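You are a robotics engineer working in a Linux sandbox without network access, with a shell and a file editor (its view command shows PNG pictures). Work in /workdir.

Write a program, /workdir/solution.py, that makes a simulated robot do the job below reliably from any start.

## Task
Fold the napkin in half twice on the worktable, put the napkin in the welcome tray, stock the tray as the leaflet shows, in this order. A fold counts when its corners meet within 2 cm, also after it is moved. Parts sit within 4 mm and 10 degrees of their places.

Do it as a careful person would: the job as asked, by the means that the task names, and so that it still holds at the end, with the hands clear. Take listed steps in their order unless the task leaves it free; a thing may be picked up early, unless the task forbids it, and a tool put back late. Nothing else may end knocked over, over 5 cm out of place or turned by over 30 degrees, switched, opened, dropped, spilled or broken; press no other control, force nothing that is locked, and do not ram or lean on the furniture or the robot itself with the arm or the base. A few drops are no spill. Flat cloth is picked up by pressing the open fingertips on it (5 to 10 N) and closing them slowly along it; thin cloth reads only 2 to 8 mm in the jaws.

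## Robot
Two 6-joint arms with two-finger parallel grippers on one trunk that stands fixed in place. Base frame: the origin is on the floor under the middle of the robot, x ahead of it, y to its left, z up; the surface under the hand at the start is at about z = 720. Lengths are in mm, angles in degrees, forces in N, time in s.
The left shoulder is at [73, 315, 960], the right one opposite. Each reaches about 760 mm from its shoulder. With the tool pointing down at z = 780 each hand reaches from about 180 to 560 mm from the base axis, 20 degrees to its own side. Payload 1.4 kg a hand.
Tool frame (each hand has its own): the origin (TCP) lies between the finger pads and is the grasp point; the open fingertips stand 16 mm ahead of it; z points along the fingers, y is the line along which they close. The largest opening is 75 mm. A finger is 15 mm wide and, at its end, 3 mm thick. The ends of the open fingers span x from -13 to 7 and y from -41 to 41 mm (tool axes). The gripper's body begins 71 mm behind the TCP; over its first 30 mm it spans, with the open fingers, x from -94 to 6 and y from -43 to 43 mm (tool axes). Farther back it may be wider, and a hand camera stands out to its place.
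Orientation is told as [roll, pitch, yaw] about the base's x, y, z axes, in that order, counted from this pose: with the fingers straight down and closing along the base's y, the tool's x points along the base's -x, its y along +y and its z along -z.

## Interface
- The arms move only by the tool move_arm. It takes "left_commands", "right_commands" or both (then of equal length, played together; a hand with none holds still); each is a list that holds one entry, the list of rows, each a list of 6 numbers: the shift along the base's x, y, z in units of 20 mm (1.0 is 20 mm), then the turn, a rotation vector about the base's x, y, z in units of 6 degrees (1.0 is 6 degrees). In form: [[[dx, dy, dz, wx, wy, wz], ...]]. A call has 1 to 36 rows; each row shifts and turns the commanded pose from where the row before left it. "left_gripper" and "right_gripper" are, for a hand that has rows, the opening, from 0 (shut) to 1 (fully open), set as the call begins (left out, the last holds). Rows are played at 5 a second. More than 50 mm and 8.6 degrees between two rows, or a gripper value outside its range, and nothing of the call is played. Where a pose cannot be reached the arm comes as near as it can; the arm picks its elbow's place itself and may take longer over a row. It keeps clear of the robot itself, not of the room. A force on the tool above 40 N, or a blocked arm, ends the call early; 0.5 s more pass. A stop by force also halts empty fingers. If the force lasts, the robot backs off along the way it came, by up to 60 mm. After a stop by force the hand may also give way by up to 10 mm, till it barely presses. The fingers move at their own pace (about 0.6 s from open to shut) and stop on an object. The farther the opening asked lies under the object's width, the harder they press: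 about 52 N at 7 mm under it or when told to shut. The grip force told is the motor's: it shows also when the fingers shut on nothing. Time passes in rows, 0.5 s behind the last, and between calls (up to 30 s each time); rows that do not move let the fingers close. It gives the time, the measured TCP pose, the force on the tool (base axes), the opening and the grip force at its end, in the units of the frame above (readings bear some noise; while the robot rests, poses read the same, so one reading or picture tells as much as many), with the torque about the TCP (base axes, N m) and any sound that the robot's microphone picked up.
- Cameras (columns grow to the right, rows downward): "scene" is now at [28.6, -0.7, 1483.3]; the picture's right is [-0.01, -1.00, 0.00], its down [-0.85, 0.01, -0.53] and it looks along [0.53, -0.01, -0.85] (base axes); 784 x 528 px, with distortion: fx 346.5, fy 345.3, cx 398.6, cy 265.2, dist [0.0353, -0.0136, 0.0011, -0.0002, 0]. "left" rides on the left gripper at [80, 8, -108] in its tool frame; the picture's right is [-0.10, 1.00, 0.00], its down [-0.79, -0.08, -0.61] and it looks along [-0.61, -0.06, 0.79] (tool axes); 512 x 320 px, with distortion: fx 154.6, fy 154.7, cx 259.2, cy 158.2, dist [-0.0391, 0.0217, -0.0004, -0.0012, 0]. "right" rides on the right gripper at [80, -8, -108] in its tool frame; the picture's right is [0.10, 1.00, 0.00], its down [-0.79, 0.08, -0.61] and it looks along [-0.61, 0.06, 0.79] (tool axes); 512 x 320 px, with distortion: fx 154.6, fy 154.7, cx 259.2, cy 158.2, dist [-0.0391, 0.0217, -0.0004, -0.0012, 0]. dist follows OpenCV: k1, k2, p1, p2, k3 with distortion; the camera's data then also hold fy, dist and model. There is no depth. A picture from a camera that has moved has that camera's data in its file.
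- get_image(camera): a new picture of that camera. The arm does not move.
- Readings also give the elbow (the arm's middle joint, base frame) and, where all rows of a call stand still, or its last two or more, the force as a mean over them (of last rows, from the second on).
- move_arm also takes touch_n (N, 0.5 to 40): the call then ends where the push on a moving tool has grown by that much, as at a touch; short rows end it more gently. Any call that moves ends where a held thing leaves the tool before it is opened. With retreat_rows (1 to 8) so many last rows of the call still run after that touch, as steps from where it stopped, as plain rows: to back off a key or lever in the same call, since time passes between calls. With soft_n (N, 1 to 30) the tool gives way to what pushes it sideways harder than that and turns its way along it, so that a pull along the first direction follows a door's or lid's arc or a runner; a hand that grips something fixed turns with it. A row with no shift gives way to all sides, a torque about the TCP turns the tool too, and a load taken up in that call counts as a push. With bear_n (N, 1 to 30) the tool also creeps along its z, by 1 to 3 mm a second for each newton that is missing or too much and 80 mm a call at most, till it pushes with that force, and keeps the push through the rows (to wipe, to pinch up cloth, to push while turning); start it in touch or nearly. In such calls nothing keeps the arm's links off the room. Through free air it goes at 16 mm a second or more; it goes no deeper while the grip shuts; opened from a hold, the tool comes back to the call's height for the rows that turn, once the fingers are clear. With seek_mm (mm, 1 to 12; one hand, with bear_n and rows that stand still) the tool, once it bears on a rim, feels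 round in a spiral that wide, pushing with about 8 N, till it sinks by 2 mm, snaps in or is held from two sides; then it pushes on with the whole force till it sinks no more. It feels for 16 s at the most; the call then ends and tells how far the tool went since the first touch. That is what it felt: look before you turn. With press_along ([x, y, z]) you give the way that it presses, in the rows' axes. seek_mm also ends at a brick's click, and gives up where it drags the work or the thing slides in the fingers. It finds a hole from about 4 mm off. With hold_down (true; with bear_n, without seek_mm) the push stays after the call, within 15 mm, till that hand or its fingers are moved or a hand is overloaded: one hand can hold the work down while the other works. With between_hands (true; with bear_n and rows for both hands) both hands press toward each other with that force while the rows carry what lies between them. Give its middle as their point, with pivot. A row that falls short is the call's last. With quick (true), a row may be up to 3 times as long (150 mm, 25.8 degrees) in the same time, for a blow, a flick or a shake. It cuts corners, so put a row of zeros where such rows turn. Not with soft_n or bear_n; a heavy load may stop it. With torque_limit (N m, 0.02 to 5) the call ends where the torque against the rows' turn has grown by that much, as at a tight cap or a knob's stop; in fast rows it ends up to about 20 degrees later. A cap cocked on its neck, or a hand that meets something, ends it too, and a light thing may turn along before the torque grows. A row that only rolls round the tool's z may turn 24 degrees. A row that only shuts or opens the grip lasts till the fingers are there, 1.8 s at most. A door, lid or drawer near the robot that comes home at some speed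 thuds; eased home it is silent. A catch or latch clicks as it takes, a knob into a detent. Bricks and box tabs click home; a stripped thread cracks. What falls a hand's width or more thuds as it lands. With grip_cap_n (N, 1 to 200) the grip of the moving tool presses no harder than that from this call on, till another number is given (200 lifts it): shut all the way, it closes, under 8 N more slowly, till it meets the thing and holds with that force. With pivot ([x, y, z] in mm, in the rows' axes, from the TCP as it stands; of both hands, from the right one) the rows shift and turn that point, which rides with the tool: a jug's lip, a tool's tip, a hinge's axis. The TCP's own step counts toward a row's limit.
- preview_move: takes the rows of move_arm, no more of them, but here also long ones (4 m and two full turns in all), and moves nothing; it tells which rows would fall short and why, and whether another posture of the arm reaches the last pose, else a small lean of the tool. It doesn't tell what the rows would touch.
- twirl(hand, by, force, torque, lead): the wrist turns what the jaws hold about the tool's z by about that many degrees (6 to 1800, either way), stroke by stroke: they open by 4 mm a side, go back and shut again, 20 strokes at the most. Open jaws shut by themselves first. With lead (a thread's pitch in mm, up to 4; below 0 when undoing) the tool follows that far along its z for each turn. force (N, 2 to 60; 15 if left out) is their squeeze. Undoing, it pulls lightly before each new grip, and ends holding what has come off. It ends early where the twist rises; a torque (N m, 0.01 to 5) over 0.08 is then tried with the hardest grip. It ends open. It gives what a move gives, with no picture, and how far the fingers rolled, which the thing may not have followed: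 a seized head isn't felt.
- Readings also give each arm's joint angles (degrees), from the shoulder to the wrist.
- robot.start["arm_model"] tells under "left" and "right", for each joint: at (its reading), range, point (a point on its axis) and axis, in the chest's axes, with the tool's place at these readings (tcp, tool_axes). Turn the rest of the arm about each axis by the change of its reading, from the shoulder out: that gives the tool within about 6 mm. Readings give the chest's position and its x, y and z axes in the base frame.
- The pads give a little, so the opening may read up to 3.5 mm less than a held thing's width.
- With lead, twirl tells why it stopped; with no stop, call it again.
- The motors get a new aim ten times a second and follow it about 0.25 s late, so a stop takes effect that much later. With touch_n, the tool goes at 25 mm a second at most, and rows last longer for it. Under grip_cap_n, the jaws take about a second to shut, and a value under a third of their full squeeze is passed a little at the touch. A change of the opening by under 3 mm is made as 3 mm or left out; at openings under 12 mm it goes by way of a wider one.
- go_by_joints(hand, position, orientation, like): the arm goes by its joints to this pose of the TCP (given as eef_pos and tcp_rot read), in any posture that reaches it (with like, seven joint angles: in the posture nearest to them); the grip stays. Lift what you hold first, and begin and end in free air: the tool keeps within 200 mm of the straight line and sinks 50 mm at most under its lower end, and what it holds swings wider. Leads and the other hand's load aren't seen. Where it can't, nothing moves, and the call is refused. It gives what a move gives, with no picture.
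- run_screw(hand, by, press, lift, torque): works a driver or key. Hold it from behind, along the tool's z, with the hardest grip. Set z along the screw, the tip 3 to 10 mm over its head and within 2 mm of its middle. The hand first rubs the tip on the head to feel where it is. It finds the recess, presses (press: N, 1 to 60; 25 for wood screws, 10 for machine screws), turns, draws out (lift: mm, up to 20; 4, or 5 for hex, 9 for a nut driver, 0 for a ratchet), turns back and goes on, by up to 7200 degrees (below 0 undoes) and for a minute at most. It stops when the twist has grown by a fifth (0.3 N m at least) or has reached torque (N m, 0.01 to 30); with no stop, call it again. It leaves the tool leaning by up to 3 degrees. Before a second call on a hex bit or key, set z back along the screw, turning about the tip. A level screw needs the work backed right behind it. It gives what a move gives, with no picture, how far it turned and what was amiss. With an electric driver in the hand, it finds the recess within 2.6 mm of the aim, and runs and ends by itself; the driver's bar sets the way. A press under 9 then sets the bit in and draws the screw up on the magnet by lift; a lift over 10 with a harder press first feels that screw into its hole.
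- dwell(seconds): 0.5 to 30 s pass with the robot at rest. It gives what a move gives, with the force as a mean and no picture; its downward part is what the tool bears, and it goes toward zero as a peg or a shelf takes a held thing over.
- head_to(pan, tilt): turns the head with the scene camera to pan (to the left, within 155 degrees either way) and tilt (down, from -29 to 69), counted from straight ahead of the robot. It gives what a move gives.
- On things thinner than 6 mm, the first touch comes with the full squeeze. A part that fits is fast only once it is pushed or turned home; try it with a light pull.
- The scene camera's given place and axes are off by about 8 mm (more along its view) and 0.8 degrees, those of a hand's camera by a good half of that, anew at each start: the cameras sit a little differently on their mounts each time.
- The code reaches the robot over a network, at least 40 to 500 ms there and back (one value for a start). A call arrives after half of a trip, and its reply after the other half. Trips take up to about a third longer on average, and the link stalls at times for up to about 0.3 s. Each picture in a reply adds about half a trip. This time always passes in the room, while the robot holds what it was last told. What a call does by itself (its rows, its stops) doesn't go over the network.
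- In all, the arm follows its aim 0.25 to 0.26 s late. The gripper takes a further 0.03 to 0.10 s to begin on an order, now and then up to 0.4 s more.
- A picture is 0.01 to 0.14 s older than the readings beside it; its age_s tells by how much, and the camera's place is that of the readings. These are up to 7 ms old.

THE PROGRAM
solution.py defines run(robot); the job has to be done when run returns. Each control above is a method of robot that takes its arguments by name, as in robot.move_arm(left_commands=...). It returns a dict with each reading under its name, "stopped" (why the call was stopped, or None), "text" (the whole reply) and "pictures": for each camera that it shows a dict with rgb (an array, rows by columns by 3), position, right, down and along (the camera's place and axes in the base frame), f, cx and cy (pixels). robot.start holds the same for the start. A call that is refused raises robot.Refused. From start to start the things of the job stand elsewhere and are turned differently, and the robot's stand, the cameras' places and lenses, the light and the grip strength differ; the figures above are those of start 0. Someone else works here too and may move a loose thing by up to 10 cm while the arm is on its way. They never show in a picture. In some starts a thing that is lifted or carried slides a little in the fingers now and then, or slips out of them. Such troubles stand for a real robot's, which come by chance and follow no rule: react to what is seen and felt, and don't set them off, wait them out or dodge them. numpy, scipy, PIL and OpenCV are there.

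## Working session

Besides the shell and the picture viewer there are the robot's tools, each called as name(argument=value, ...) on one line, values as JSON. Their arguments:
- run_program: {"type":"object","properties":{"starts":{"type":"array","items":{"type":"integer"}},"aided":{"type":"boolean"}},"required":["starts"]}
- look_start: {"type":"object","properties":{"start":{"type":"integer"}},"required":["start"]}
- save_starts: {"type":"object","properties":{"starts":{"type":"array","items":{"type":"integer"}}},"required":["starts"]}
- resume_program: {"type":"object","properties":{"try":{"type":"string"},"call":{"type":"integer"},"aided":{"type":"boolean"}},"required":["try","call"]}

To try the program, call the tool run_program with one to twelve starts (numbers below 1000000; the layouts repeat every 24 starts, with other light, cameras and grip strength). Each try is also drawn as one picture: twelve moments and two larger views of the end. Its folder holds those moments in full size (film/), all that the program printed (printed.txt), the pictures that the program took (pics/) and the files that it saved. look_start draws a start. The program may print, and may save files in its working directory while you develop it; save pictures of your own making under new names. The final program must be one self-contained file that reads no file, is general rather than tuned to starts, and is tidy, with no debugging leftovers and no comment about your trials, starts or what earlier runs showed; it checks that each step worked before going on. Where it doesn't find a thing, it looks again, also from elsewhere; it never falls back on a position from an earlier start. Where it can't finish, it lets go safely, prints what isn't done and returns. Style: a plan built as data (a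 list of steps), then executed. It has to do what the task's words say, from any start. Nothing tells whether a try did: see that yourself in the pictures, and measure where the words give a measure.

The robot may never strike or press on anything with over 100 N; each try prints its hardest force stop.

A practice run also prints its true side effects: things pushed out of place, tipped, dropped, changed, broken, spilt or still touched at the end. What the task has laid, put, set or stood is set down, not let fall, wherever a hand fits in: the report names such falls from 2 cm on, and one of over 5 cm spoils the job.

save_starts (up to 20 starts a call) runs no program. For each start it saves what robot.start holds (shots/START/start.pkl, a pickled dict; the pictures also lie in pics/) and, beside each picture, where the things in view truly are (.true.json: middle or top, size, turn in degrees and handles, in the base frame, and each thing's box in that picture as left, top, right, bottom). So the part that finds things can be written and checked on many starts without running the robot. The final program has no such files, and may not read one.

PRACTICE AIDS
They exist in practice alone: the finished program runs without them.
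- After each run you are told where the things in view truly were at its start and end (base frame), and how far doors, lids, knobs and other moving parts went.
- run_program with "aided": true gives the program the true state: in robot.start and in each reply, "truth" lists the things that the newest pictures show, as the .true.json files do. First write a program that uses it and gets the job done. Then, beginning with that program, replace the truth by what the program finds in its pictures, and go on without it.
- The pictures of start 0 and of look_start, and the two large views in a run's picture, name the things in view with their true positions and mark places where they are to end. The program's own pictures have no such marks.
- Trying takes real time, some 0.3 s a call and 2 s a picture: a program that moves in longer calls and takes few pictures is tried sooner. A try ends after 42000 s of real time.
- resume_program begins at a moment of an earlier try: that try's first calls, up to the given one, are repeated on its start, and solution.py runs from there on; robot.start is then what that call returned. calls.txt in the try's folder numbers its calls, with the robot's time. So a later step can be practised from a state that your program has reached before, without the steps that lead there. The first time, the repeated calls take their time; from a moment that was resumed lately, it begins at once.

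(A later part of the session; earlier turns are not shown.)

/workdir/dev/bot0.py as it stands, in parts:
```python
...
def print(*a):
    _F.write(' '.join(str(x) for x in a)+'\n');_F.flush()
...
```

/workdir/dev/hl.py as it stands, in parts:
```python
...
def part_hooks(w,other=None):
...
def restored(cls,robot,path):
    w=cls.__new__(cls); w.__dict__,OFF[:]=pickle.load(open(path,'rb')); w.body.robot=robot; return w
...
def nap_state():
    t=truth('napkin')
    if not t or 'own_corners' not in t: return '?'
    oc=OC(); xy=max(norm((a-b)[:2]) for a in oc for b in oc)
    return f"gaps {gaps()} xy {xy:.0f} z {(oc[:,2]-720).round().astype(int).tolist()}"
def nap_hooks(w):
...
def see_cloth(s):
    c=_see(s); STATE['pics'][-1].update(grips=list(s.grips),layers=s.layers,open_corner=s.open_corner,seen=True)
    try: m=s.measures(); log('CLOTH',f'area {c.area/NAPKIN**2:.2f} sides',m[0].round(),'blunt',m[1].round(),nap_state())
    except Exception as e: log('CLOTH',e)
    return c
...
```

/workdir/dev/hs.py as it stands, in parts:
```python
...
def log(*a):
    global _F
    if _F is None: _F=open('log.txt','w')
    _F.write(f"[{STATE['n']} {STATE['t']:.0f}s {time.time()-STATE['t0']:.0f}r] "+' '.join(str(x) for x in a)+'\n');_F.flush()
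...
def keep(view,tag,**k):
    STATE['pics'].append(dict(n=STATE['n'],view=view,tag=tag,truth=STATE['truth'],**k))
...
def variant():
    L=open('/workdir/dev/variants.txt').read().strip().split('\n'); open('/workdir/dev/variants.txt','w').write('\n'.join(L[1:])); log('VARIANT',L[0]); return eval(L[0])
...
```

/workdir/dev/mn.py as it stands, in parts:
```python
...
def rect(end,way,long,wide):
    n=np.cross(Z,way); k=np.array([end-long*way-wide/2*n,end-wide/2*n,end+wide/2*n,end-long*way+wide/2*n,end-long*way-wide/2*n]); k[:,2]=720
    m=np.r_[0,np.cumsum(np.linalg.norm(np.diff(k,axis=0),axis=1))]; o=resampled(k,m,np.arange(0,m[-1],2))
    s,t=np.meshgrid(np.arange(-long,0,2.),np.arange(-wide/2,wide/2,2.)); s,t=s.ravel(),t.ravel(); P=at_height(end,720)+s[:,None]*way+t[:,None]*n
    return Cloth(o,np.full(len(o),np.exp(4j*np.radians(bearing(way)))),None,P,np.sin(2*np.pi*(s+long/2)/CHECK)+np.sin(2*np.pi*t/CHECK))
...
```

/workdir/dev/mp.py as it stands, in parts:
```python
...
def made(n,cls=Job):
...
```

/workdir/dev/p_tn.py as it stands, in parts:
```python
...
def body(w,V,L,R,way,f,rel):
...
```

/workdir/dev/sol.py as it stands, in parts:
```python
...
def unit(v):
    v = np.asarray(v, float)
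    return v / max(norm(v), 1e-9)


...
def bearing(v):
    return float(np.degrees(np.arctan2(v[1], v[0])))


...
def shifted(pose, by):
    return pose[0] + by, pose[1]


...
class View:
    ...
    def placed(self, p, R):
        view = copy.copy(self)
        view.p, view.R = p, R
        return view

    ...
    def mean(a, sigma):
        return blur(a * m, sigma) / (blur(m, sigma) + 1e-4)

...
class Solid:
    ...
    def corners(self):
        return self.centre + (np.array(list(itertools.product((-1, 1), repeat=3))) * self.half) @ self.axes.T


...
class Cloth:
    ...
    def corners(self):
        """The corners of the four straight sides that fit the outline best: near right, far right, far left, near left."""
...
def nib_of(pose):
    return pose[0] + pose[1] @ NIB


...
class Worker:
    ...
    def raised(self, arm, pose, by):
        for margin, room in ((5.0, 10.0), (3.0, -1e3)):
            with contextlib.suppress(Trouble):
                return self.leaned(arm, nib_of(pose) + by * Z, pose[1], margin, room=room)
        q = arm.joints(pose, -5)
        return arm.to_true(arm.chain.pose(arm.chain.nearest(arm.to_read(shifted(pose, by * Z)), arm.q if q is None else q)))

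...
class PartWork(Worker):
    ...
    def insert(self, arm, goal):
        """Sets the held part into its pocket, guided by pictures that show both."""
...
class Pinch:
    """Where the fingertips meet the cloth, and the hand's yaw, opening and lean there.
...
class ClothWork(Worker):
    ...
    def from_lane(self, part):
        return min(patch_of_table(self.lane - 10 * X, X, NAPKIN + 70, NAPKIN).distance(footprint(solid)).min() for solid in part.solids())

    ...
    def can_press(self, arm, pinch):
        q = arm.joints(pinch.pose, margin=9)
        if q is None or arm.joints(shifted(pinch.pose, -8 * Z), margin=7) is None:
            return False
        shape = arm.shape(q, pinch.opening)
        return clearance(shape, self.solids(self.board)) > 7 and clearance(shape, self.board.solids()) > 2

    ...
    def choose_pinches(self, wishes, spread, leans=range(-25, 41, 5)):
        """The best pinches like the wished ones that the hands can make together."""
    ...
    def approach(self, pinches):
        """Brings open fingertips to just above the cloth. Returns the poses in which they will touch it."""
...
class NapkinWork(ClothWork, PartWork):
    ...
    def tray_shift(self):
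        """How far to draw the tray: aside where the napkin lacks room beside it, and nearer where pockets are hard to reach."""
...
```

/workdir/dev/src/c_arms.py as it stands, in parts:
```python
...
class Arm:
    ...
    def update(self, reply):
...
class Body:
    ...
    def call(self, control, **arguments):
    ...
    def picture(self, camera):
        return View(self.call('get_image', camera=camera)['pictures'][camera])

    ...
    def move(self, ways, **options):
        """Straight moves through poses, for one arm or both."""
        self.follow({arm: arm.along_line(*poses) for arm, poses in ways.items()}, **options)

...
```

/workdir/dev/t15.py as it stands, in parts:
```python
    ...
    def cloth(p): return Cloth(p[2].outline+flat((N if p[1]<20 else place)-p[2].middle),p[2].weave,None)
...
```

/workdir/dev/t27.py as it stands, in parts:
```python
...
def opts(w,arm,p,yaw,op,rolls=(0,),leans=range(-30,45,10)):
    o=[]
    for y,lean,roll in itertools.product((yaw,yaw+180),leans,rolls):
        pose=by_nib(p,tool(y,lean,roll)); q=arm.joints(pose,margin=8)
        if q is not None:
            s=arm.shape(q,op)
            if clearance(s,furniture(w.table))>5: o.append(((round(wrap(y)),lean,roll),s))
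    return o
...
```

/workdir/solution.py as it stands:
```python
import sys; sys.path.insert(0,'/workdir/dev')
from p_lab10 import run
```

```bash
cd /workdir; cat dev/t124.py; cat dev/t125.py; grep -E "STAGE|MISS|DID|shut|lifted" runs/085_start923/log.txt | cut -c1-150 | head -50
```

```text
from vw import *
ims=[]
for a in sys.argv[1:]:
    r,k=a.split(':'); i,j=map(int,k.split('-'))
    S=[p for p in load(r) if p.get('seen') and p.get('pinches')][i:j]
    for p in S:
        c=p['cloth'].middle; im=top(p,c,210,1.7,723,f"{r[-3:]} {p['n']} {p['cloth'].area/NAPKIN**2:.2f}")
        f=lambda k:(int((c[1]+210-k[1])/1.7),int((c[0]+210-k[0])/1.7))
        for q in p.get('pinches',[]):
            y=heading(q.yaw+90)*q.opening/2; cv2.line(im,f(q.point-y),f(q.point+y),(0,160,0),2)
        for g in p['grips']: cv2.circle(im,f(g),5,(0,0,0),1)
        ims.append(im)
sheet(ims,6)
from vw import *
ims=[]
for a in sys.argv[1:]:
    r,k=a.split(':'); P=load(r)
    for n in map(int,k.split(',')):
        p=[p for p in P if p['tag']=='scene' and p['n']==n][-1]
        c=p['cloth'].middle; im=top(p,c,185,1.0,723,f"{r[-3:]} {p['n']} {p['cloth'].area/NAPKIN**2:.2f} {tr(p,'napkin')['lies_open']}")
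        f=lambda k:(int((c[1]+185-k[1])),int((c[0]+185-k[0])))
        for q in p.get('pinches',[]):
            y=heading(q.yaw+90)*q.opening/2; cv2.line(im,f(q.point-y),f(q.point+y),(0,160,0),2)
        for g in p.get('grips',[]): cv2.circle(im,f(g),5,(0,0,0),1)
        ims.append(im)
sheet(ims,4)
[145 364s 701r] DID spread True gaps [265, 295, 290, 281, 407, 393] xy 407 z [1, 1, 1, 1]
[154 382s 712r]   MISS hover left op 44 0.2 amp 0.23 believed 0.8 along -0.1 z 11.8 roll 0.4
[155 382s 712r]   MISS hover right op 44 1.2 amp 0.23 believed -0.4 along -0.2 z 10.6 roll -0.3
[159 385s 717r]   MISS press left op 44 0.1 amp 0.23 believed 0.3 along -0.7 z -0.5 roll -0.3
[159 385s 717r]   MISS press right op 44 -3.3 amp 0.23 believed -5.1 along 1.7 z 0.6 roll -0.3
[164 391s 728r]   MISS press right op 44 2.5 amp 0.20 believed 1.4 along -1.7 z 0.7 roll 0.1
[168 395s 737r]   MISS press right op 44 1.3 amp 0.20 believed -0.1 along -1.8 z 0.6 roll 0.1
[169 395s 738r]   STAGE 1 pressed gaps [265, 295, 290, 281, 407, 392] xy 407 z [1, 1, 1, 1]
[170 403s 765r]    shut l open 2.1 r open 2.1
[171 403s 766r]   STAGE 1 shut gaps [285, 295, 259, 254, 392, 382] xy 392 z [1, 1, 1, 1]
[172 405s 773r]    lifted l open 2.1 r open 2.1
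[173 405s 774r]   STAGE 1 lifted gaps [287, 296, 251, 246, 386, 380] xy 386 z [1, 1, 1, 1]
[177 412s 796r]   STAGE 1 hang gaps [282, 292, 13, 1, 293, 281] xy 293 z [53, 43, 46, 52]
[179 418s 820r]   STAGE 1 down gaps [295, 294, 3, 4, 297, 292] xy 297 z [6, 11, 13, 6]
[184 431s 839r] DID fold_once True gaps [294, 294, 4, 4, 297, 291] xy 297 z [5, 11, 13, 5]
[197 466s 898r] DID swivel True gaps [294, 294, 4, 4, 297, 292] xy 297 z [2, 9, 11, 3]
[206 485s 920r]   MISS hover left op 44 -0.7 amp 0.17 believed -0.3 along -0.2 z 11.9 roll 0.3
[207 485s 920r]   MISS hover right op 72 -1.1 amp 0.14 believed -0.8 along 0.3 z 10.8 roll -0.2
[211 489s 927r]   MISS press left op 44 1.5 amp 0.10 believed 1.4 along -1.5 z 0.3 roll -0.4
[211 489s 927r]   MISS press right op 72 -0.5 amp 0.10 believed 2.8 along -5.6 z -1.2 roll 1.0
[218 497s 947r]   MISS press left op 44 1.7 amp 0.14 believed 1.4 along -2.1 z 0.0 roll -0.0
[222 501s 963r]   MISS press left op 44 -1.4 amp 0.13 believed -2.8 along -3.7 z -0.1 roll 0.0
[223 501s 965r]   STAGE 2 pressed gaps [293, 293, 4, 4, 296, 290] xy 296 z [3, 9, 11, 4]
[224 510s 1009r]    shut l open 5.5 r open 3.6
[227 510s 1013r]   STAGE 2 shut gaps [233, 222, 1, 12, 234, 221] xy 234 z [5, 10, 11, 4]
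[228 513s 1025r]    lifted l open 2.1 r open 3.1
[231 513s 1029r]   STAGE 2 lifted gaps [225, 217, 2, 10, 227, 215] xy 227 z [4, 11, 12, 4]
[235 520s 1060r]   STAGE 2 hang gaps [22, 32, 5, 9, 24, 30] xy 31 z [65, 62, 61, 70]
[237 526s 1088r]   STAGE 2 down gaps [10, 13, 4, 7, 13, 9] xy 13 z [5, 3, 3, 6]
[242 538s 1106r] DID fold_again True gaps [11, 13, 3, 6, 13, 10] xy 13 z [5, 3, 3, 6]
[254 561s 1146r] DID pat True gaps [10, 12, 4, 6, 13, 9] xy 13 z [4, 3, 3, 7]
[271 606s 1267r] DID put_in_tray False gaps [15, 10, 3, 12, 17, 7] xy 17 z [11, 9, 8, 14]
[441 1056s 2541r] DID spread True gaps [271, 297, 292, 291, 410, 404] xy 410 z [9, 4, 4, 1]
[448 1072s 2555r]   MISS hover left op 44 1.1 amp 0.25 believed -0.1 along 0.4 z 10.4 roll 0.5
[450 1073s 2557r]   MISS hover right op 44 3.2 amp 0.28 believed 0.7 along -0.1 z 10.4 roll 0.2
[456 1079s 2566r]   MISS press left op 44 4.2 amp 0.25 believed 2.6 along 0.7 z 0.1 roll 0.8
[456 1079s 2566r]   MISS press right op 44 -2.2 amp 0.25 believed -7.3 along 1.9 z 1.1 roll -0.6
[464 1087s 2584r]   MISS press left op 44 -4.1 amp 0.20 believed -5.7 along -1.3 z -0.0 roll 0.0
[464 1087s 2584r]   MISS press right op 44 5.0 amp 0.20 believed -0.3 along -1.8 z 0.9 roll -0.0
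[471 1094s 2600r]   MISS press left op 44 -0.3 amp 0.23 believed -2.1 along -1.7 z -0.5 roll -0.2
[471 1094s 2600r]   MISS press right op 44 1.1 amp 0.23 believed -3.9 along 0.6 z 0.6 roll 0.2
[472 1094s 2602r]   STAGE 1 pressed gaps [272, 297, 294, 287, 411, 402] xy 411 z [9, 3, 4, 1]
[473 1098s 2625r]    shut l open 1.7 r open 1.9
[474 1098s 2627r]   STAGE 1 shut gaps [285, 298, 260, 258, 393, 387] xy 393 z [5, 4, 4, 1]
[475 1100s 2637r]    lifted l open 1.7 r open 1.9
[476 1100s 2638r]   STAGE 1 lifted gaps [285, 296, 252, 252, 388, 381] xy 388 z [5, 4, 4, 1]
[480 1107s 2675r]   STAGE 1 hang gaps [278, 293, 45, 15, 289, 284] xy 293 z [43, 46, 48, 49]
[482 1113s 2707r]   STAGE 1 down gaps [296, 293, 10, 2, 294, 295] xy 296 z [4, 3, 10, 3]
```

```bash
cd /workdir/dev; cat vw.py; for r in 918 912 921 914; do echo == $r; grep -E "STAGE 2|shut l|lifted l|DID (swivel|fold_again)|MISS press" ../runs/085_start$r/log.txt | awk '/DID swivel/{p=1} p{print} /DID fold_again/{p=0}' | sed 's/^\[\([0-9]*\)[^]]*\] */\1 /; s/amp [0-9.]* //' | cut -c1-110 | tac | awk '/MISS press left/{if(l++)next} /MISS press right/{if(r++)next} /DID fold_again/{l=r=0} {print}' | tac; done
```

```text
import sys,pickle,glob; sys.path.insert(0,'/workdir/dev')
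from sol import *
def load(run): return pickle.load(open(glob.glob(f'/workdir/runs/{run}')[0]+'/pics.pkl','rb'))
def tr(p,name):
    T=[t for t in p['truth'] or [] if t['name']==name and 'centre' in t]; return T[0] if T else None
def top(p,c,half=200,res=1.0,z=722,label='',mark=True):
    s=np.arange(half,-half,-res); x,y=np.meshgrid(c[0]+s,c[1]+s,indexing='ij'); v=p['view']
    P=np.stack([x,y,np.full(x.shape,z)],-1); uv=v.project(P)
    im=cv2.remap(v.rgb,uv[...,0].astype('f4'),uv[...,1].astype('f4'),cv2.INTER_CUBIC)
    t=tr(p,'napkin')
    if t and mark:
        for i,k in enumerate(t['own_corners']):
            k=v.p+(np.array(k)-v.p)*(z-v.p[2])/(k[2]-v.p[2]); q=(int((c[1]+half-k[1])/res),int((c[0]+half-k[0])/res))
            cv2.circle(im,q,3,(0,0,255),-1); cv2.putText(im,str(i),(q[0]+5,q[1]),0,.5,(0,0,255),1)
    cv2.putText(im,label,(3,14),0,.5,(0,90,0),2); return im
def sheet(ims,cols,out='/workdir/dev/a.png'):
    h=max(i.shape[0] for i in ims);w=max(i.shape[1] for i in ims); W=np.zeros((h*((len(ims)+cols-1)//cols),w*cols,3),np.uint8)
    for k,i in enumerate(ims): W[k//cols*h:k//cols*h+i.shape[0],k%cols*w:k%cols*w+i.shape[1]]=i
    cv2.imwrite(out,W[...,::-1])
== 918
210 DID swivel True gaps [24, 14, 273, 296, 297, 272] xy 297 z [2, 3, 19, 7]
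232 MISS press right op 44 -1.3 believed -3.0 along -2.1 z 0.4 roll -0.3
244 MISS press left op 72 -0.2 believed 0.8 along -6.6 z -1.4 roll -0.7
245 STAGE 2 pressed gaps [24, 13, 270, 292, 294, 269] xy 294 z [1, 3, 19, 8]
246 shut l open 4.2 r open 2.3
249 STAGE 2 shut gaps [27, 13, 203, 230, 230, 203] xy 230 z [1, 3, 19, 7]
250 lifted l open 3.4 r open 2.3
253 STAGE 2 lifted gaps [24, 14, 193, 217, 215, 195] xy 217 z [1, 4, 19, 6]
257 STAGE 2 hang gaps [31, 13, 30, 17, 29, 29] xy 27 z [60, 90, 76, 67]
259 STAGE 2 down gaps [25, 4, 15, 13, 15, 15] xy 25 z [6, 7, 1, 1]
264 DID fold_again True gaps [24, 4, 15, 13, 15, 14] xy 24 z [5, 7, 1, 1]
== 912
146 DID swivel True gaps [2, 7, 291, 287, 290, 288] xy 291 z [4, 2, 1, 7]
164 MISS press left op 72 -1.0 believed -7.8 along -5.5 z -3.8 roll -1.2
164 MISS press right op 44 -0.2 believed 0.1 along -2.2 z 1.0 roll 0.1
165 STAGE 2 pressed gaps [2, 6, 291, 287, 290, 288] xy 291 z [4, 2, 1, 6]
166 shut l open 6.3 r open 2.0
169 STAGE 2 shut gaps [11, 11, 235, 215, 225, 225] xy 235 z [3, 4, 1, 4]
170 lifted l open 2.6 r open 2.0
173 STAGE 2 lifted gaps [19, 15, 228, 196, 210, 214] xy 228 z [4, 6, 1, 3]
177 STAGE 2 hang gaps [16, 29, 25, 14, 40, 11] xy 21 z [79, 66, 45, 70]
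179 STAGE 2 down gaps [11, 18, 27, 20, 37, 10] xy 37 z [1, 2, 1, 5]
184 DID fold_again False gaps [10, 18, 27, 20, 37, 11] xy 37 z [1, 2, 1, 6]
361 DID swivel True gaps [290, 292, 14, 6, 296, 286] xy 296 z [5, 15, 4, 5]
374 MISS press left op 72 -0.4 believed -6.4 along -6.1 z -3.8 roll -1.2
374 MISS press right op 44 -0.7 believed -0.4 along -2.7 z 0.6 roll 0.3
375 STAGE 2 pressed gaps [289, 291, 14, 6, 295, 285] xy 295 z [5, 15, 4, 5]
376 shut l open 7.9 r open 2.6
379 STAGE 2 shut gaps [226, 235, 16, 4, 239, 222] xy 239 z [4, 14, 4, 5]
380 lifted l open 2.6 r open 2.6
383 STAGE 2 lifted gaps [218, 229, 15, 1, 230, 217] xy 230 z [4, 14, 5, 3]
387 STAGE 2 hang gaps [37, 17, 23, 19, 34, 20] xy 36 z [68, 73, 51, 64]
389 STAGE 2 down gaps [21, 20, 16, 6, 26, 17] xy 26 z [4, 17, 9, 4]
394 DID fold_again True gaps [21, 20, 16, 7, 26, 17] xy 26 z [4, 18, 10, 5]
== 921
224 DID swivel True gaps [13, 16, 292, 284, 293, 283] xy 293 z [7, 1, 1, 13]
238 MISS press left op 44 -0.5 believed -1.5 along -3.0 z -1.2 roll -0.5
248 MISS press right op 72 0.9 believed 6.4 along -7.1 z -2.6 roll 0.7
249 STAGE 2 pressed gaps [13, 16, 288, 279, 289, 279] xy 289 z [8, 1, 1, 13]
250 shut l open 2.9 r open 5.3
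253 STAGE 2 shut gaps [12, 17, 228, 216, 227, 217] xy 228 z [7, 1, 1, 13]
254 lifted l open 2.9 r open 2.9
257 STAGE 2 lifted gaps [12, 18, 219, 207, 217, 209] xy 219 z [7, 1, 1, 14]
261 STAGE 2 hang gaps [17, 26, 16, 39, 17, 30] xy 38 z [64, 65, 60, 75]
263 STAGE 2 down gaps [8, 19, 12, 22, 13, 16] xy 15 z [1, 4, 6, 18]
268 DID fold_again True gaps [9, 19, 12, 23, 14, 16] xy 15 z [1, 5, 7, 19]
488 DID swivel False gaps [18, 4, 285, 295, 297, 283] xy 297 z [5, 4, 11, 12]
== 914
150 DID swivel True gaps [291, 292, 19, 14, 289, 294] xy 294 z [1, 1, 7, 14]
167 MISS press left op 72 1.2 believed -2.0 along -3.5 z -1.3 roll -0.5
174 MISS press right op 44 0.8 believed 1.3 along -2.3 z 0.9 roll 0.2
175 STAGE 2 pressed gaps [291, 291, 18, 14, 288, 294] xy 294 z [1, 1, 7, 14]
176 shut l open 3.4 r open 3.9
179 STAGE 2 shut gaps [225, 217, 24, 13, 211, 231] xy 231 z [3, 1, 6, 14]
180 lifted l open 3.1 r open 1.6
183 STAGE 2 lifted gaps [219, 208, 24, 13, 203, 223] xy 223 z [4, 1, 6, 14]
187 STAGE 2 hang gaps [53, 28, 30, 21, 31, 38] xy 35 z [86, 46, 64, 71]
189 STAGE 2 down gaps [46, 14, 27, 10, 22, 36] xy 46 z [1, 1, 5, 1]
194 DID fold_again True gaps [46, 15, 28, 9, 22, 37] xy 46 z [1, 1, 6, 1]
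```

```bash
cd /workdir/dev; python t124.py 085_start926:0-24
```

```text
(no output)
```

View /workdir/dev/a.png

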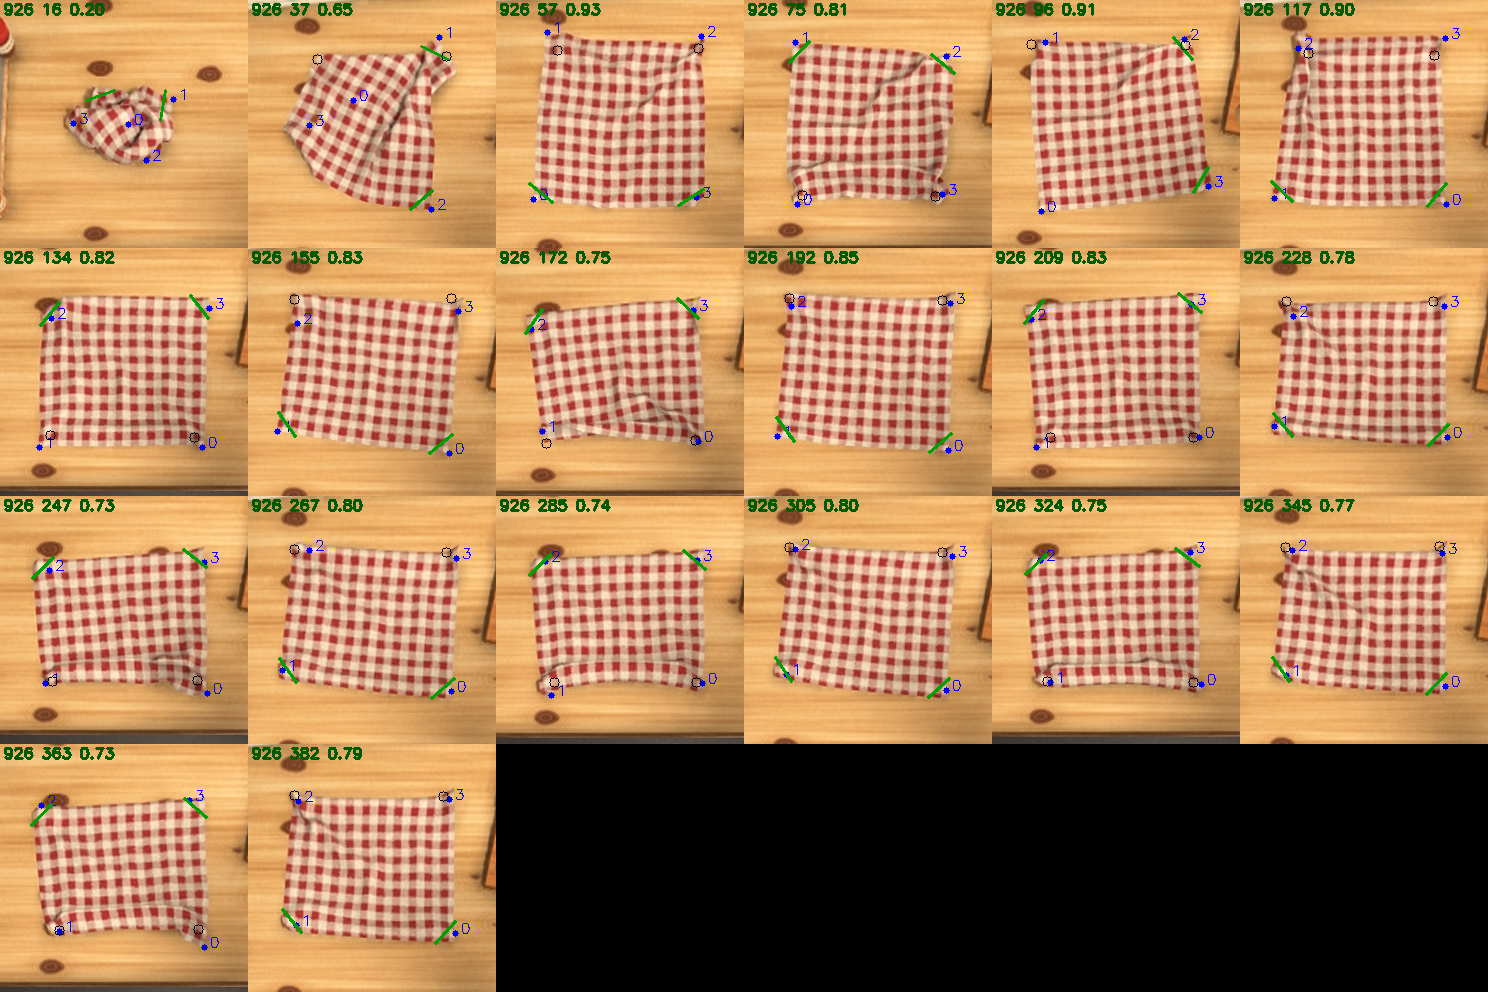

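```bash
cd /workdir/dev; python t125.py 085_start925:90,107,127,146,165,205 085_start918:107,124,144 085_start921:104,160,180
```

```text
(no output)
```

View /workdir/dev/a.png

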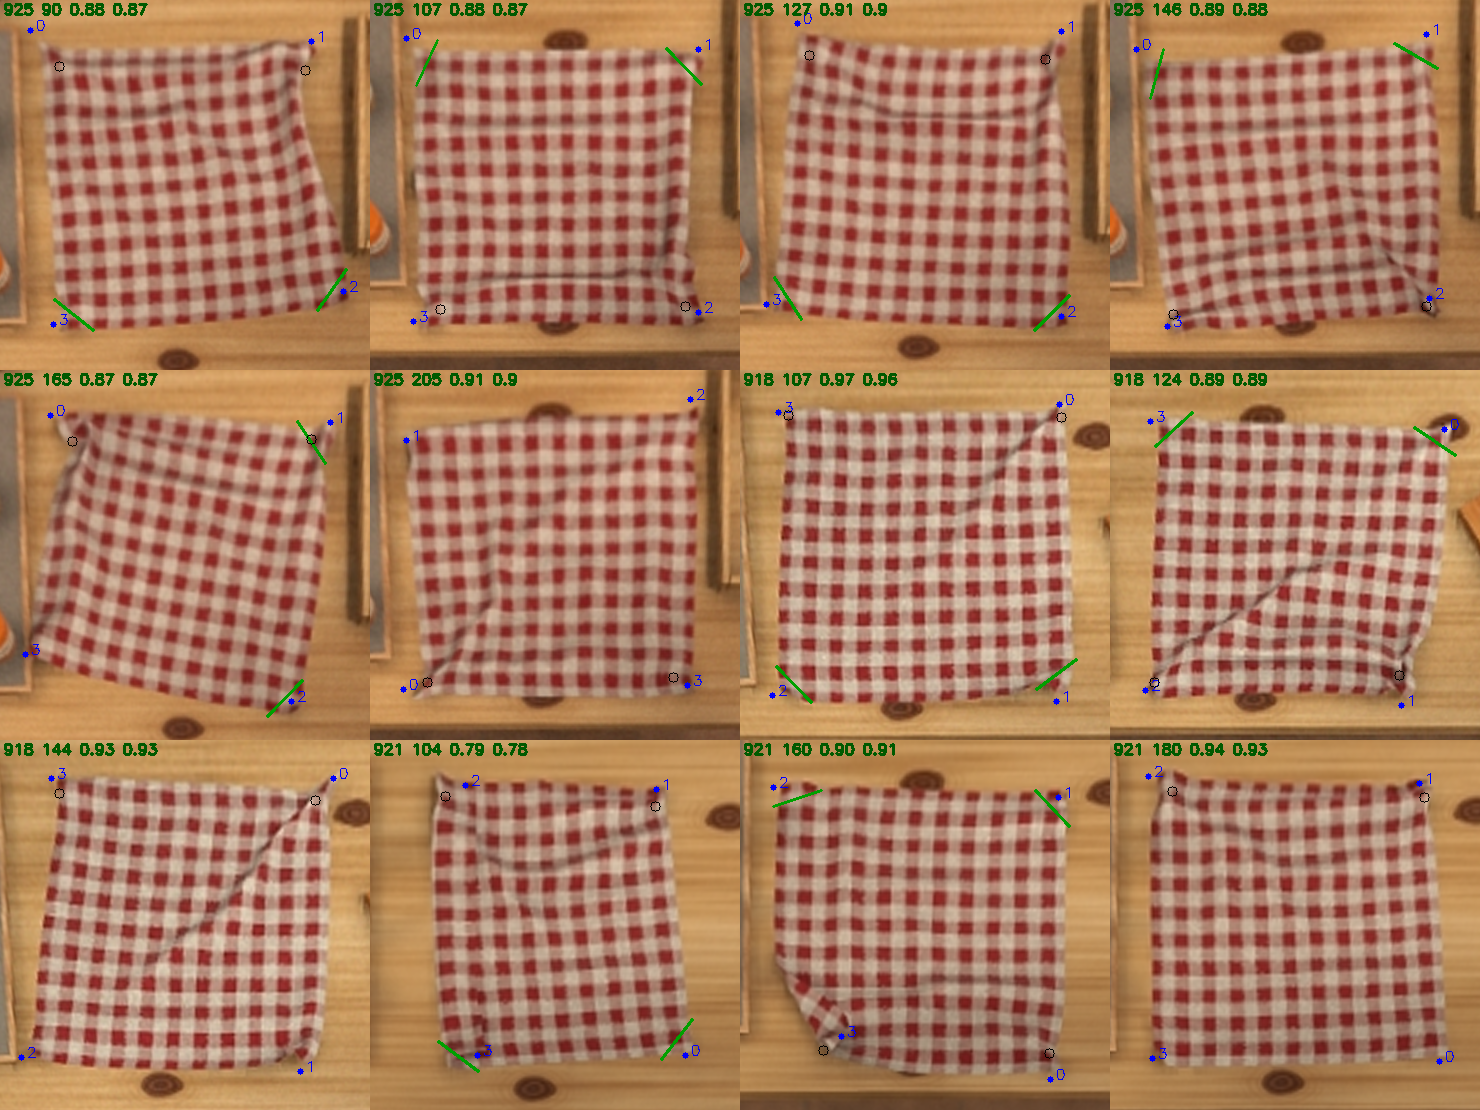

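```bash
cd /workdir/dev; awk -F'[][ ]' '$2>=232' ../runs/085_start928/log.txt | grep -v "look " | cut -c1-230 | head -20; sed -n 232,250p ../runs/085_start928/calls.txt | cut -c1-200; cat src/c_arms.py | sed -n 215,370p
```

```text
[232 559s 1181r] OBSERVE cpu 1.2 tray [ 1.4 -2.3] 0.1 [483.0, -405.0] 104.0
[232 559s 1181r] CLOTH area 0.46 sides [133. 270. 143. 300.] blunt [14.  8.  1. 22.] gaps [291, 289, 18, 16, 277, 302] xy 302 z [11, 7, 3, 9]
[232 559s 1181r] PLAN 12 [('l', array([437., 140., 720.]), -60, 0)]
[240 583s 1234r]   grip left 7.8 30.2N nib [437.  139.6 719.7] [-59.9   0.1  -0.2] F [-1.   0.4 13.6]
[243 592s 1263r]    ! stopped in row 9 (left hand): the held thing left the tool; the commanded pose is now the measured one
[243 592s 1263r]    stopped stopped in row 9 (left hand): the held thing left the tool; the commanded pose is now the measured one
[244 594s 1266r]   grip left 30.1 0.0N nib [ 214.1 -155.6 1125.3] [-53.8  48.8 -14.4] F [-0.3 -0.7  0.4]
[245 596s 1270r] TROUBLE stopped in row 9 (left hand): the held thing left the tool; the commanded pose is now the measured one ['lay', 'carry', 'move', 'follow']
[247 603s 1287r] OBSERVE cpu 0.8 tray [ 1.4 -2.3] 0.1 [483.0, -405.0] 104.0
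[247 603s 1287r] TROUBLE the napkin is not seen ['spread', 'see_cloth', 'see_cloth', 'first']
[248 603s 1291r] OBSERVE cpu 0.9 tray [ 1.4 -2.2] 0.1 [483.0, -405.0] 104.0
[248 603s 1291r] Traceback (most recent call last):
sol.Trouble: the napkin is not seen
During handling of the above exception, another exception occurred:
sol.Trouble: the napkin is not seen
232 559.3 s get_image
233 567.4 s move_arm
234 567.5 s get_image
235 569.7 s move_arm
236 571.0 s move_arm
237 572.2 s move_arm
238 573.5 s move_arm
239 575.1 s move_arm
240 582.9 s move_arm
241 584.6 s move_arm
242 589.4 s move_arm
243 592.4 s move_arm
244 594.0 s move_arm
245 595.7 s move_arm
246 602.8 s move_arm
247 603.0 s get_image
248 604.0 s get_image
        at, Rat, P, A = self.chain.frames(self.q)
        J = np.vstack([np.cross(A, at - P).T, A.T]) * stiffness[:, None]
        e = np.r_[p - at, turn_of(R @ Rat.T)] * stiffness
        choices = []
        for used in itertools.product((False, True), repeat=6):
            K = J * used
            step = np.linalg.solve(K.T @ K + 300 * np.eye(6), K.T @ e)
            onward = step * self.lag > 0.6 * SLACK_BACK * np.abs(step)
            scatter = K * np.where(onward, SCATTER_ON, SCATTER_BACK)
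            choices.append((norm(e - K @ step) ** 2 + 0.7 * (scatter ** 2).sum(), step, onward))
        _, step, onward = min(choices, key=lambda c: c[0])
        way = np.sign(step)
        back = way * (SLACK_BACK + 0.5 * np.clip(way * self.lag + SLACK_BACK, -0.006, 0.002))
        lead = np.where(onward, self.lag - way * np.minimum(SLIP, 0.5 * np.abs(step)), back)
        return self.q + step + np.where(step == 0, self.lag, lead)


def resampled(track, marks, at):
    return np.array([np.interp(at, marks, column) for column in track.T]).T


def rows_between(poses):
    return np.array([np.r_[(b[0] - a[0]) / 20, np.degrees(turn_of(b[1] @ a[1].T)) / 6] for a, b in zip(poses, poses[1:])])


class Body:
    """The robot: moves in true poses, and pictures with their true cameras."""

    def __init__(self, robot):
        self.robot = robot
        self.left, self.right = Arm('left', robot.start), Arm('right', robot.start)
        self.arms = (self.left, self.right)

    def call(self, control, **arguments):
        try:
            reply = getattr(self.robot, control)(**arguments)
        except self.robot.Refused as refusal:
            raise Trouble(f'{control} was refused: {refusal}')
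        if 'left_eef_pos' in reply:
            for arm in self.arms:
                arm.update(reply)
        return reply

    def picture(self, camera):
        return View(self.call('get_image', camera=camera)['pictures'][camera])

    def play(self, tracks, pace=35.0, rest=1, grips=None, push=None, bear=None, pressing=False, loaded=False, **options):
        """Plays joint tracks together, at about `pace` mm a row. Returns why they ended early, if they did.

        The forces in `push` are built up in the rows of `rest`. With `pressing` a push that the hands already exert is kept.
        `loaded` hands may be held back by what they touch.
        """
        efforts = {arm: arm.effort(track, pace) for arm, track in tracks.items()}
        n = int(np.ceil(1.2 * max(e[-1] for e in efforts.values())))
        t = np.linspace(0, 1, n + 1)
        t = np.r_[t - 0.1 * np.sin(2 * np.pi * t) * min(1, 6 / n), np.ones(rest)]
        paths = {arm: resampled(track, efforts[arm], t * efforts[arm][-1]) for arm, track in tracks.items()}
        commands = {arm: arm.commands(path, pressing, bear) for arm, path in paths.items()}
        if push is not None:
            for arm, c in commands.items():
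                c[-rest:] += np.linspace(0, 1, rest + 1)[1:, None] * arm.strain(tracks[arm][-1], push[arm])
        while True:
            rows = {arm: rows_between([arm.chain.pose(q) for q in c]) for arm, c in commands.items()}
            too_long = np.flatnonzero(np.any([(np.linalg.norm(r[:, :3], axis=1) > 2.4) | (np.linalg.norm(r[:, 3:], axis=1) > 1.4)
                                              for r in rows.values()], axis=0))
            if not len(too_long):
                break
            commands = {arm: np.insert(c, too_long + 1, (c[too_long] + c[too_long + 1]) / 2, axis=0) for arm, c in commands.items()}
        count = len(next(iter(rows.values())))
        for part in np.array_split(np.arange(count), (count + 35) // 36):
            arguments = {arm.name + '_commands': [r[part].tolist()] for arm, r in rows.items()}
            arguments.update({arm.name + '_gripper': float(np.clip(g / FULL_OPENING, 0, 1)) for arm, g in (grips or {}).items() if arm in tracks})
            reply = self.call('move_arm', **arguments, **options)
            if reply['stopped'] or 'out of reach' in reply['text']:
                for arm in tracks:
                    arm.lag = np.zeros(6)
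                return reply['stopped'] or SHORT
        for arm in tracks:
            arm.lag = commands[arm][-1] - arm.q
            if not pressing and not loaded and bear is None:
                steps = np.diff(paths[arm][max(n - 4, 0):n + 1], axis=0)
                last = steps.sum(0)
                sure = (np.abs(last) > np.radians(1.0)) & (np.abs(steps).sum(0) < 1.01 * np.abs(last))
                give = np.radians(0.3)
                middle, half = np.where(sure, np.sign(last) * SLACK, 0), np.where(sure, give, SLACK + give)
                arm.lag = np.clip(arm.lag, middle - half, middle + half)
        return None

    def follow(self, tracks, **options):
        """Plays joint tracks that have to run to about their end."""
        for _ in range(3):
            why = self.play(tracks, **options)
            if why != SHORT:
                break
            if all(norm(arm.chain.pose(track[-1])[0] - arm.read[0]) < 25 for arm, track in tracks.items()):
                return
            passed = {arm: min(np.abs(track - arm.q).max(1).argmin() + 1, len(track) - 1) for arm, track in tracks.items()}
            tracks = {arm: arm.along_joints(*track[passed[arm]:]) for arm, track in tracks.items()}
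        if why:
            raise Trouble(why)

    def move(self, ways, **options):
        """Straight moves through poses, for one arm or both."""
        self.follow({arm: arm.along_line(*poses) for arm, poses in ways.items()}, **options)

    def settle(self, goals, within=1.0, rounds=4, upright=0.5, degrees=1.5):
        """Small moves until the hands are at their goals. `upright` weighs errors in height."""
        stiffness = np.r_[1, 1, upright, [np.degrees(within / degrees)] * 3]
        for _ in range(rounds):
            errors = {arm: np.r_[goal[0] - arm.pose[0], turn_of(goal[1] @ arm.pose[1].T)] * stiffness
                      for arm, goal in goals.items()}
            commands = {arm: arm.fine_command(goals[arm], stiffness) for arm, e in errors.items()
                        if max(norm(e[:3]), norm(e[3:])) > within}
            arguments = {}
            for arm, command in commands.items():
                path = np.linspace(arm.q + arm.lag, command, 3)
                if np.abs(path[-1] - path[0]).max() > 1e-4:
                    rows = rows_between([arm.chain.pose(q) for q in path[[0, 1, 2, 2]]])
                    arguments[arm.name + '_commands'] = [rows.tolist()]
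            if not arguments:
                return
            stopped = self.call('move_arm', **arguments)['stopped']
            for arm, command in commands.items():
                arm.lag = np.zeros(6) if stopped else np.clip(command - arm.q, -2 * SLACK, 2 * SLACK)

    def grip(self, openings, rows=2, **options):
        arguments = {}
        for arm, opening in openings.items():
            arguments[arm.name + '_commands'] = [[[0.0] * 6] * rows]
            arguments[arm.name + '_gripper'] = float(np.clip(opening / FULL_OPENING, 0, 1))
        return self.call('move_arm', **arguments, **options)

    def bear_down(self, arm, force, rows, **options):
        """Lets a hand sink till it pushes with a force."""
        reply = self.call('move_arm', **{arm.name + '_commands': [[[0.0] * 6] * rows]}, bear_n=force, press_along=[0, 0, -1], **options)
        arm.lag = np.zeros(6)
        return reply

    def look(self, arm, table, covered):
        """A hand's picture with its true camera. Its match with the map teaches the arm where it is."""
        given = self.picture(arm.name)
        R = given.R @ arm.camera.R.T
        read = given.p - R @ arm.camera.p, R
        if arm.opening > FULL_OPENING - 0.5 and len(arm.backdrops) < 16:
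            arm.fit_mount(given.rgb)
        guess = arm.view_from(arm.to_true(read), given)
        settled = len(arm.fixes) > 2
        view, fit, spread = table.locate(guess, covered, not arm.fixes)
        if arm.fixes and fit < 0.6:
            view, fit, spread = max((view, fit, spread), table.locate(guess, covered, True), key=lambda match: match[1])
        close = norm(view.p - guess.p) < 25 and angle_between(view.R, guess.R) < 3
        self.last_fit = fit, view, guess, spread
        if fit > 0.62 and (close or not settled or fit > 0.8):
            arm.fixes.append((read, view, spread * (0.3 / (1.1 - fit)) ** -2))
            arm.weights = None
        return arm.view_from(arm.to_true(read), given)
```

```bash
cd /workdir/dev; cat > smo.py <<'E'
from hl import *
def pull_plan(w,p,q,opening=24,by=22):
    way=unit(q-p); opts=[]
    for a,b in ((p,q),(q,p)):
        W={w.left:Pinch(a,bearing(way),opening),w.right:Pinch(b,bearing(way),opening)}
        P=w.choose_pinches(W,80)
        if P and all(w.can_press(x,replace(P[x],point=P[x].point+by*unit(P[x].point-(a+b)/2))) for x in w.arms): opts.append((sum(k.cost for k in P.values()),P))
    return min(opts,key=lambda o:o[0],default=(0,None))[1]
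def pull(w,P,F=10,by=40,pace=8):
    poses=w.approach(P); way=unit(P[w.left].point-P[w.right].point)
    w.body.move({a:[p] for a,p in poses.items()},pace=8,rest=3,push=dict.fromkeys(P,-F*Z),pressing=True)
    n0={a:nib_of(a.pose) for a in P}
    w.body.move({a:[shifted(p,a.side*by*way)] for a,p in poses.items()},pace=pace,rest=2,bear=-F*Z)
    log('  PULLED',*[f'{a.name[0]} lean {P[a].lean} moved {(nib_of(a.pose)-n0[a])@way*a.side:.0f} z {nib_of(a.pose)[2]-720:.0f} F {a.force}' for a in P])
    keep(w.body.picture('scene').placed(w.head.p,w.head.R),'stage',stage='pulled'); log('  at pull',nap_state())
    w.body.move({a:[w.raised(a,a.pose,25),w.raised(a,a.pose,60)] for a in P},pace=15,rest=0)
def spots(w,inset):
    k=w.cloth.corners(); m=k.mean(0); return [p+inset*unit(m-p) for p in k]
def series(w,pairs,inset=32,opening=24,**k):
    for i,j in pairs:
        S=spots(w,inset); P=pull_plan(w,S[i],S[j],opening); log('PULL',i,j,inset,k,P and [(p.point.round(),round(p.yaw),p.lean) for p in P.values()])
        if P:
            [p for p in STATE['pics'] if p['tag']=='scene'][-1].update(pinches=list(P.values()))
            pull(w,P,**k); w.see_cloth()
E
cat > p_s1.py <<'E'
import sys; sys.path.insert(0,'/workdir/dev')
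from smo import *
@guarded
def run(robot):
    w=restored(Job,robot,'/workdir/runs/085_start918/fold2_210.pkl'); w.layers=1
    w.body.call('dwell',seconds=.5)
    for a in w.arms: a.lag=np.zeros(6)
    part_hooks(w,nap_hooks(w)); w.see_cloth()
    pairs,k=variant()
    series(w,pairs,**k)
E
echo "([(0,2),(1,3),(0,1),(2,3)],dict(F=10,by=40))" > variants.txt
cat > t139.py <<'E'
from mn import *
import smo
w,m=made(6,Job); w.tray=replace(w.tray,centre=w.tray.centre+w.tray_shift()); w.see_cloth(); w.loose=[p for p in w.loose if w.from_lane(p)>16]; w.cloth=rect(w.lane+140*X,X,280,280)
S=smo.spots(w,32)
for i,j in [(0,2),(1,3),(0,1),(2,3),(1,2),(0,3)]:
    t=time.time(); P=smo.pull_plan(w,S[i],S[j]); print(i,j,P and [(p.point.round(),round(p.yaw),p.lean) for p in P.values()],round(time.time()-t,1))
E
python t139.py; echo "import sys; sys.path.insert(0,'/workdir/dev')
from p_s1 import run" > /workdir/solution.py; sed -n 122,125p ../runs/085_start918/calls.txt; sed -n 180,215p src/c_arms.py
```

```text
122 328.9 s move_arm
123 334.7 s move_arm
124 335.0 s get_image
125 342.6 s move_arm
        """The joints' track for even turns through the given joint angles."""
        track = [self.q]
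        for q in stops:
            track.extend(np.linspace(track[-1], q, int(np.abs(q - track[-1]).max() / 0.08) + 2)[1:])
        return np.array(track)

    def effort(self, track, pace):
        """For each point of a track, the rows that it takes to get there."""
        poses = [self.chain.pose(q) for q in track]
        steps = [max(norm(b[0] - a[0]) / pace, angle_between(a[1], b[1]) / min(6.0, 0.3 * pace), 1e-6)
                 for a, b in zip(poses, poses[1:])]
        return np.r_[0, np.cumsum(steps)]

    def commands(self, track, pressing, bear):
        """The joint commands that make the joints follow a track in spite of their friction, with the force `bear` on the way."""
        lead = self.lag if pressing else np.clip(self.lag - self.strain(track[0], bear), -1.35 * SLACK, 1.35 * SLACK)
        held, commands = track[0].copy(), [track[0] + self.lag]
        for q in track[1:]:
            moving = np.abs(q - held) > np.radians(0.04)
            way = np.sign(q - held)
            lead = np.where(moving & (way * lead < 0.7 * SLACK), way * SLACK, lead)
            held = np.where(moving, q, held)
            commands.append(np.clip(q + lead + self.strain(q, bear), self.chain.low + 0.004, self.chain.high - 0.004))
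        return np.array(commands)

    def strain(self, q, force):
        """How far the joint commands must lead for the tool to push with a force."""
        if force is None:
            return 0.0
        at, _, P, A = self.chain.frames(q)
        return GIVE * (np.cross(A, at - P) @ force)

    def fine_command(self, goal, stiffness):
        """The joint command for a last small correction. Only joints that do more good than harm take part."""
        p, R = self.to_read(goal)
        at, Rat, P, A = self.chain.frames(self.q)Traceback (most recent call last):
  File "/workdir/dev/t139.py", line 3, in <module>
    w,m=made(6,Job); w.tray=replace(w.tray,centre=w.tray.centre+w.tray_shift()); w.see_cloth(); w.loose=[p for p in w.loose if w.from_lane(p)>16]; w.cloth=rect(w.lane+140*X,X,280,280)
        ~~~~^^^^^^^
  File "/workdir/dev/mp.py", line 27, in made
    w.observe(); w.observe=w.park; m.w=w; m.cur=None; m.solids=lambda:w.solids(m.cur) if not m.fresh() else []
    ~~~~~~~~~^^
  File "/workdir/dev/hl.py", line 49, in obs
    y=truth('welcome tray'); STATE['pics'][-1].update(parts=list(map(replace,s.loose)),cloth=s.cloth,tray=s.tray)
                             ~~~~~~~~~~~~~^^^^
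IndexError: list index out of range
```

```bash
cd /workdir/dev; sed -i 's/^import smo$/import smo,hl; Worker.observe=hl._obs; ClothWork.see_cloth=hl._see/' t139.py; python t139.py
```

```text
0 2 None 0.1
1 3 [(array([367., 181., 720.]), -45, 0), (array([601., -53., 720.]), -15, 35)] 0.1
0 1 None 0.1
2 3 None 0.1
1 2 [(array([601., 181., 720.]), -80, 35), (array([601., -53., 720.]), 60, 35)] 0.1
0 3 [(array([367., 181., 720.]), -90, 0), (array([367., -53., 720.]), 90, 15)] 0.1
```

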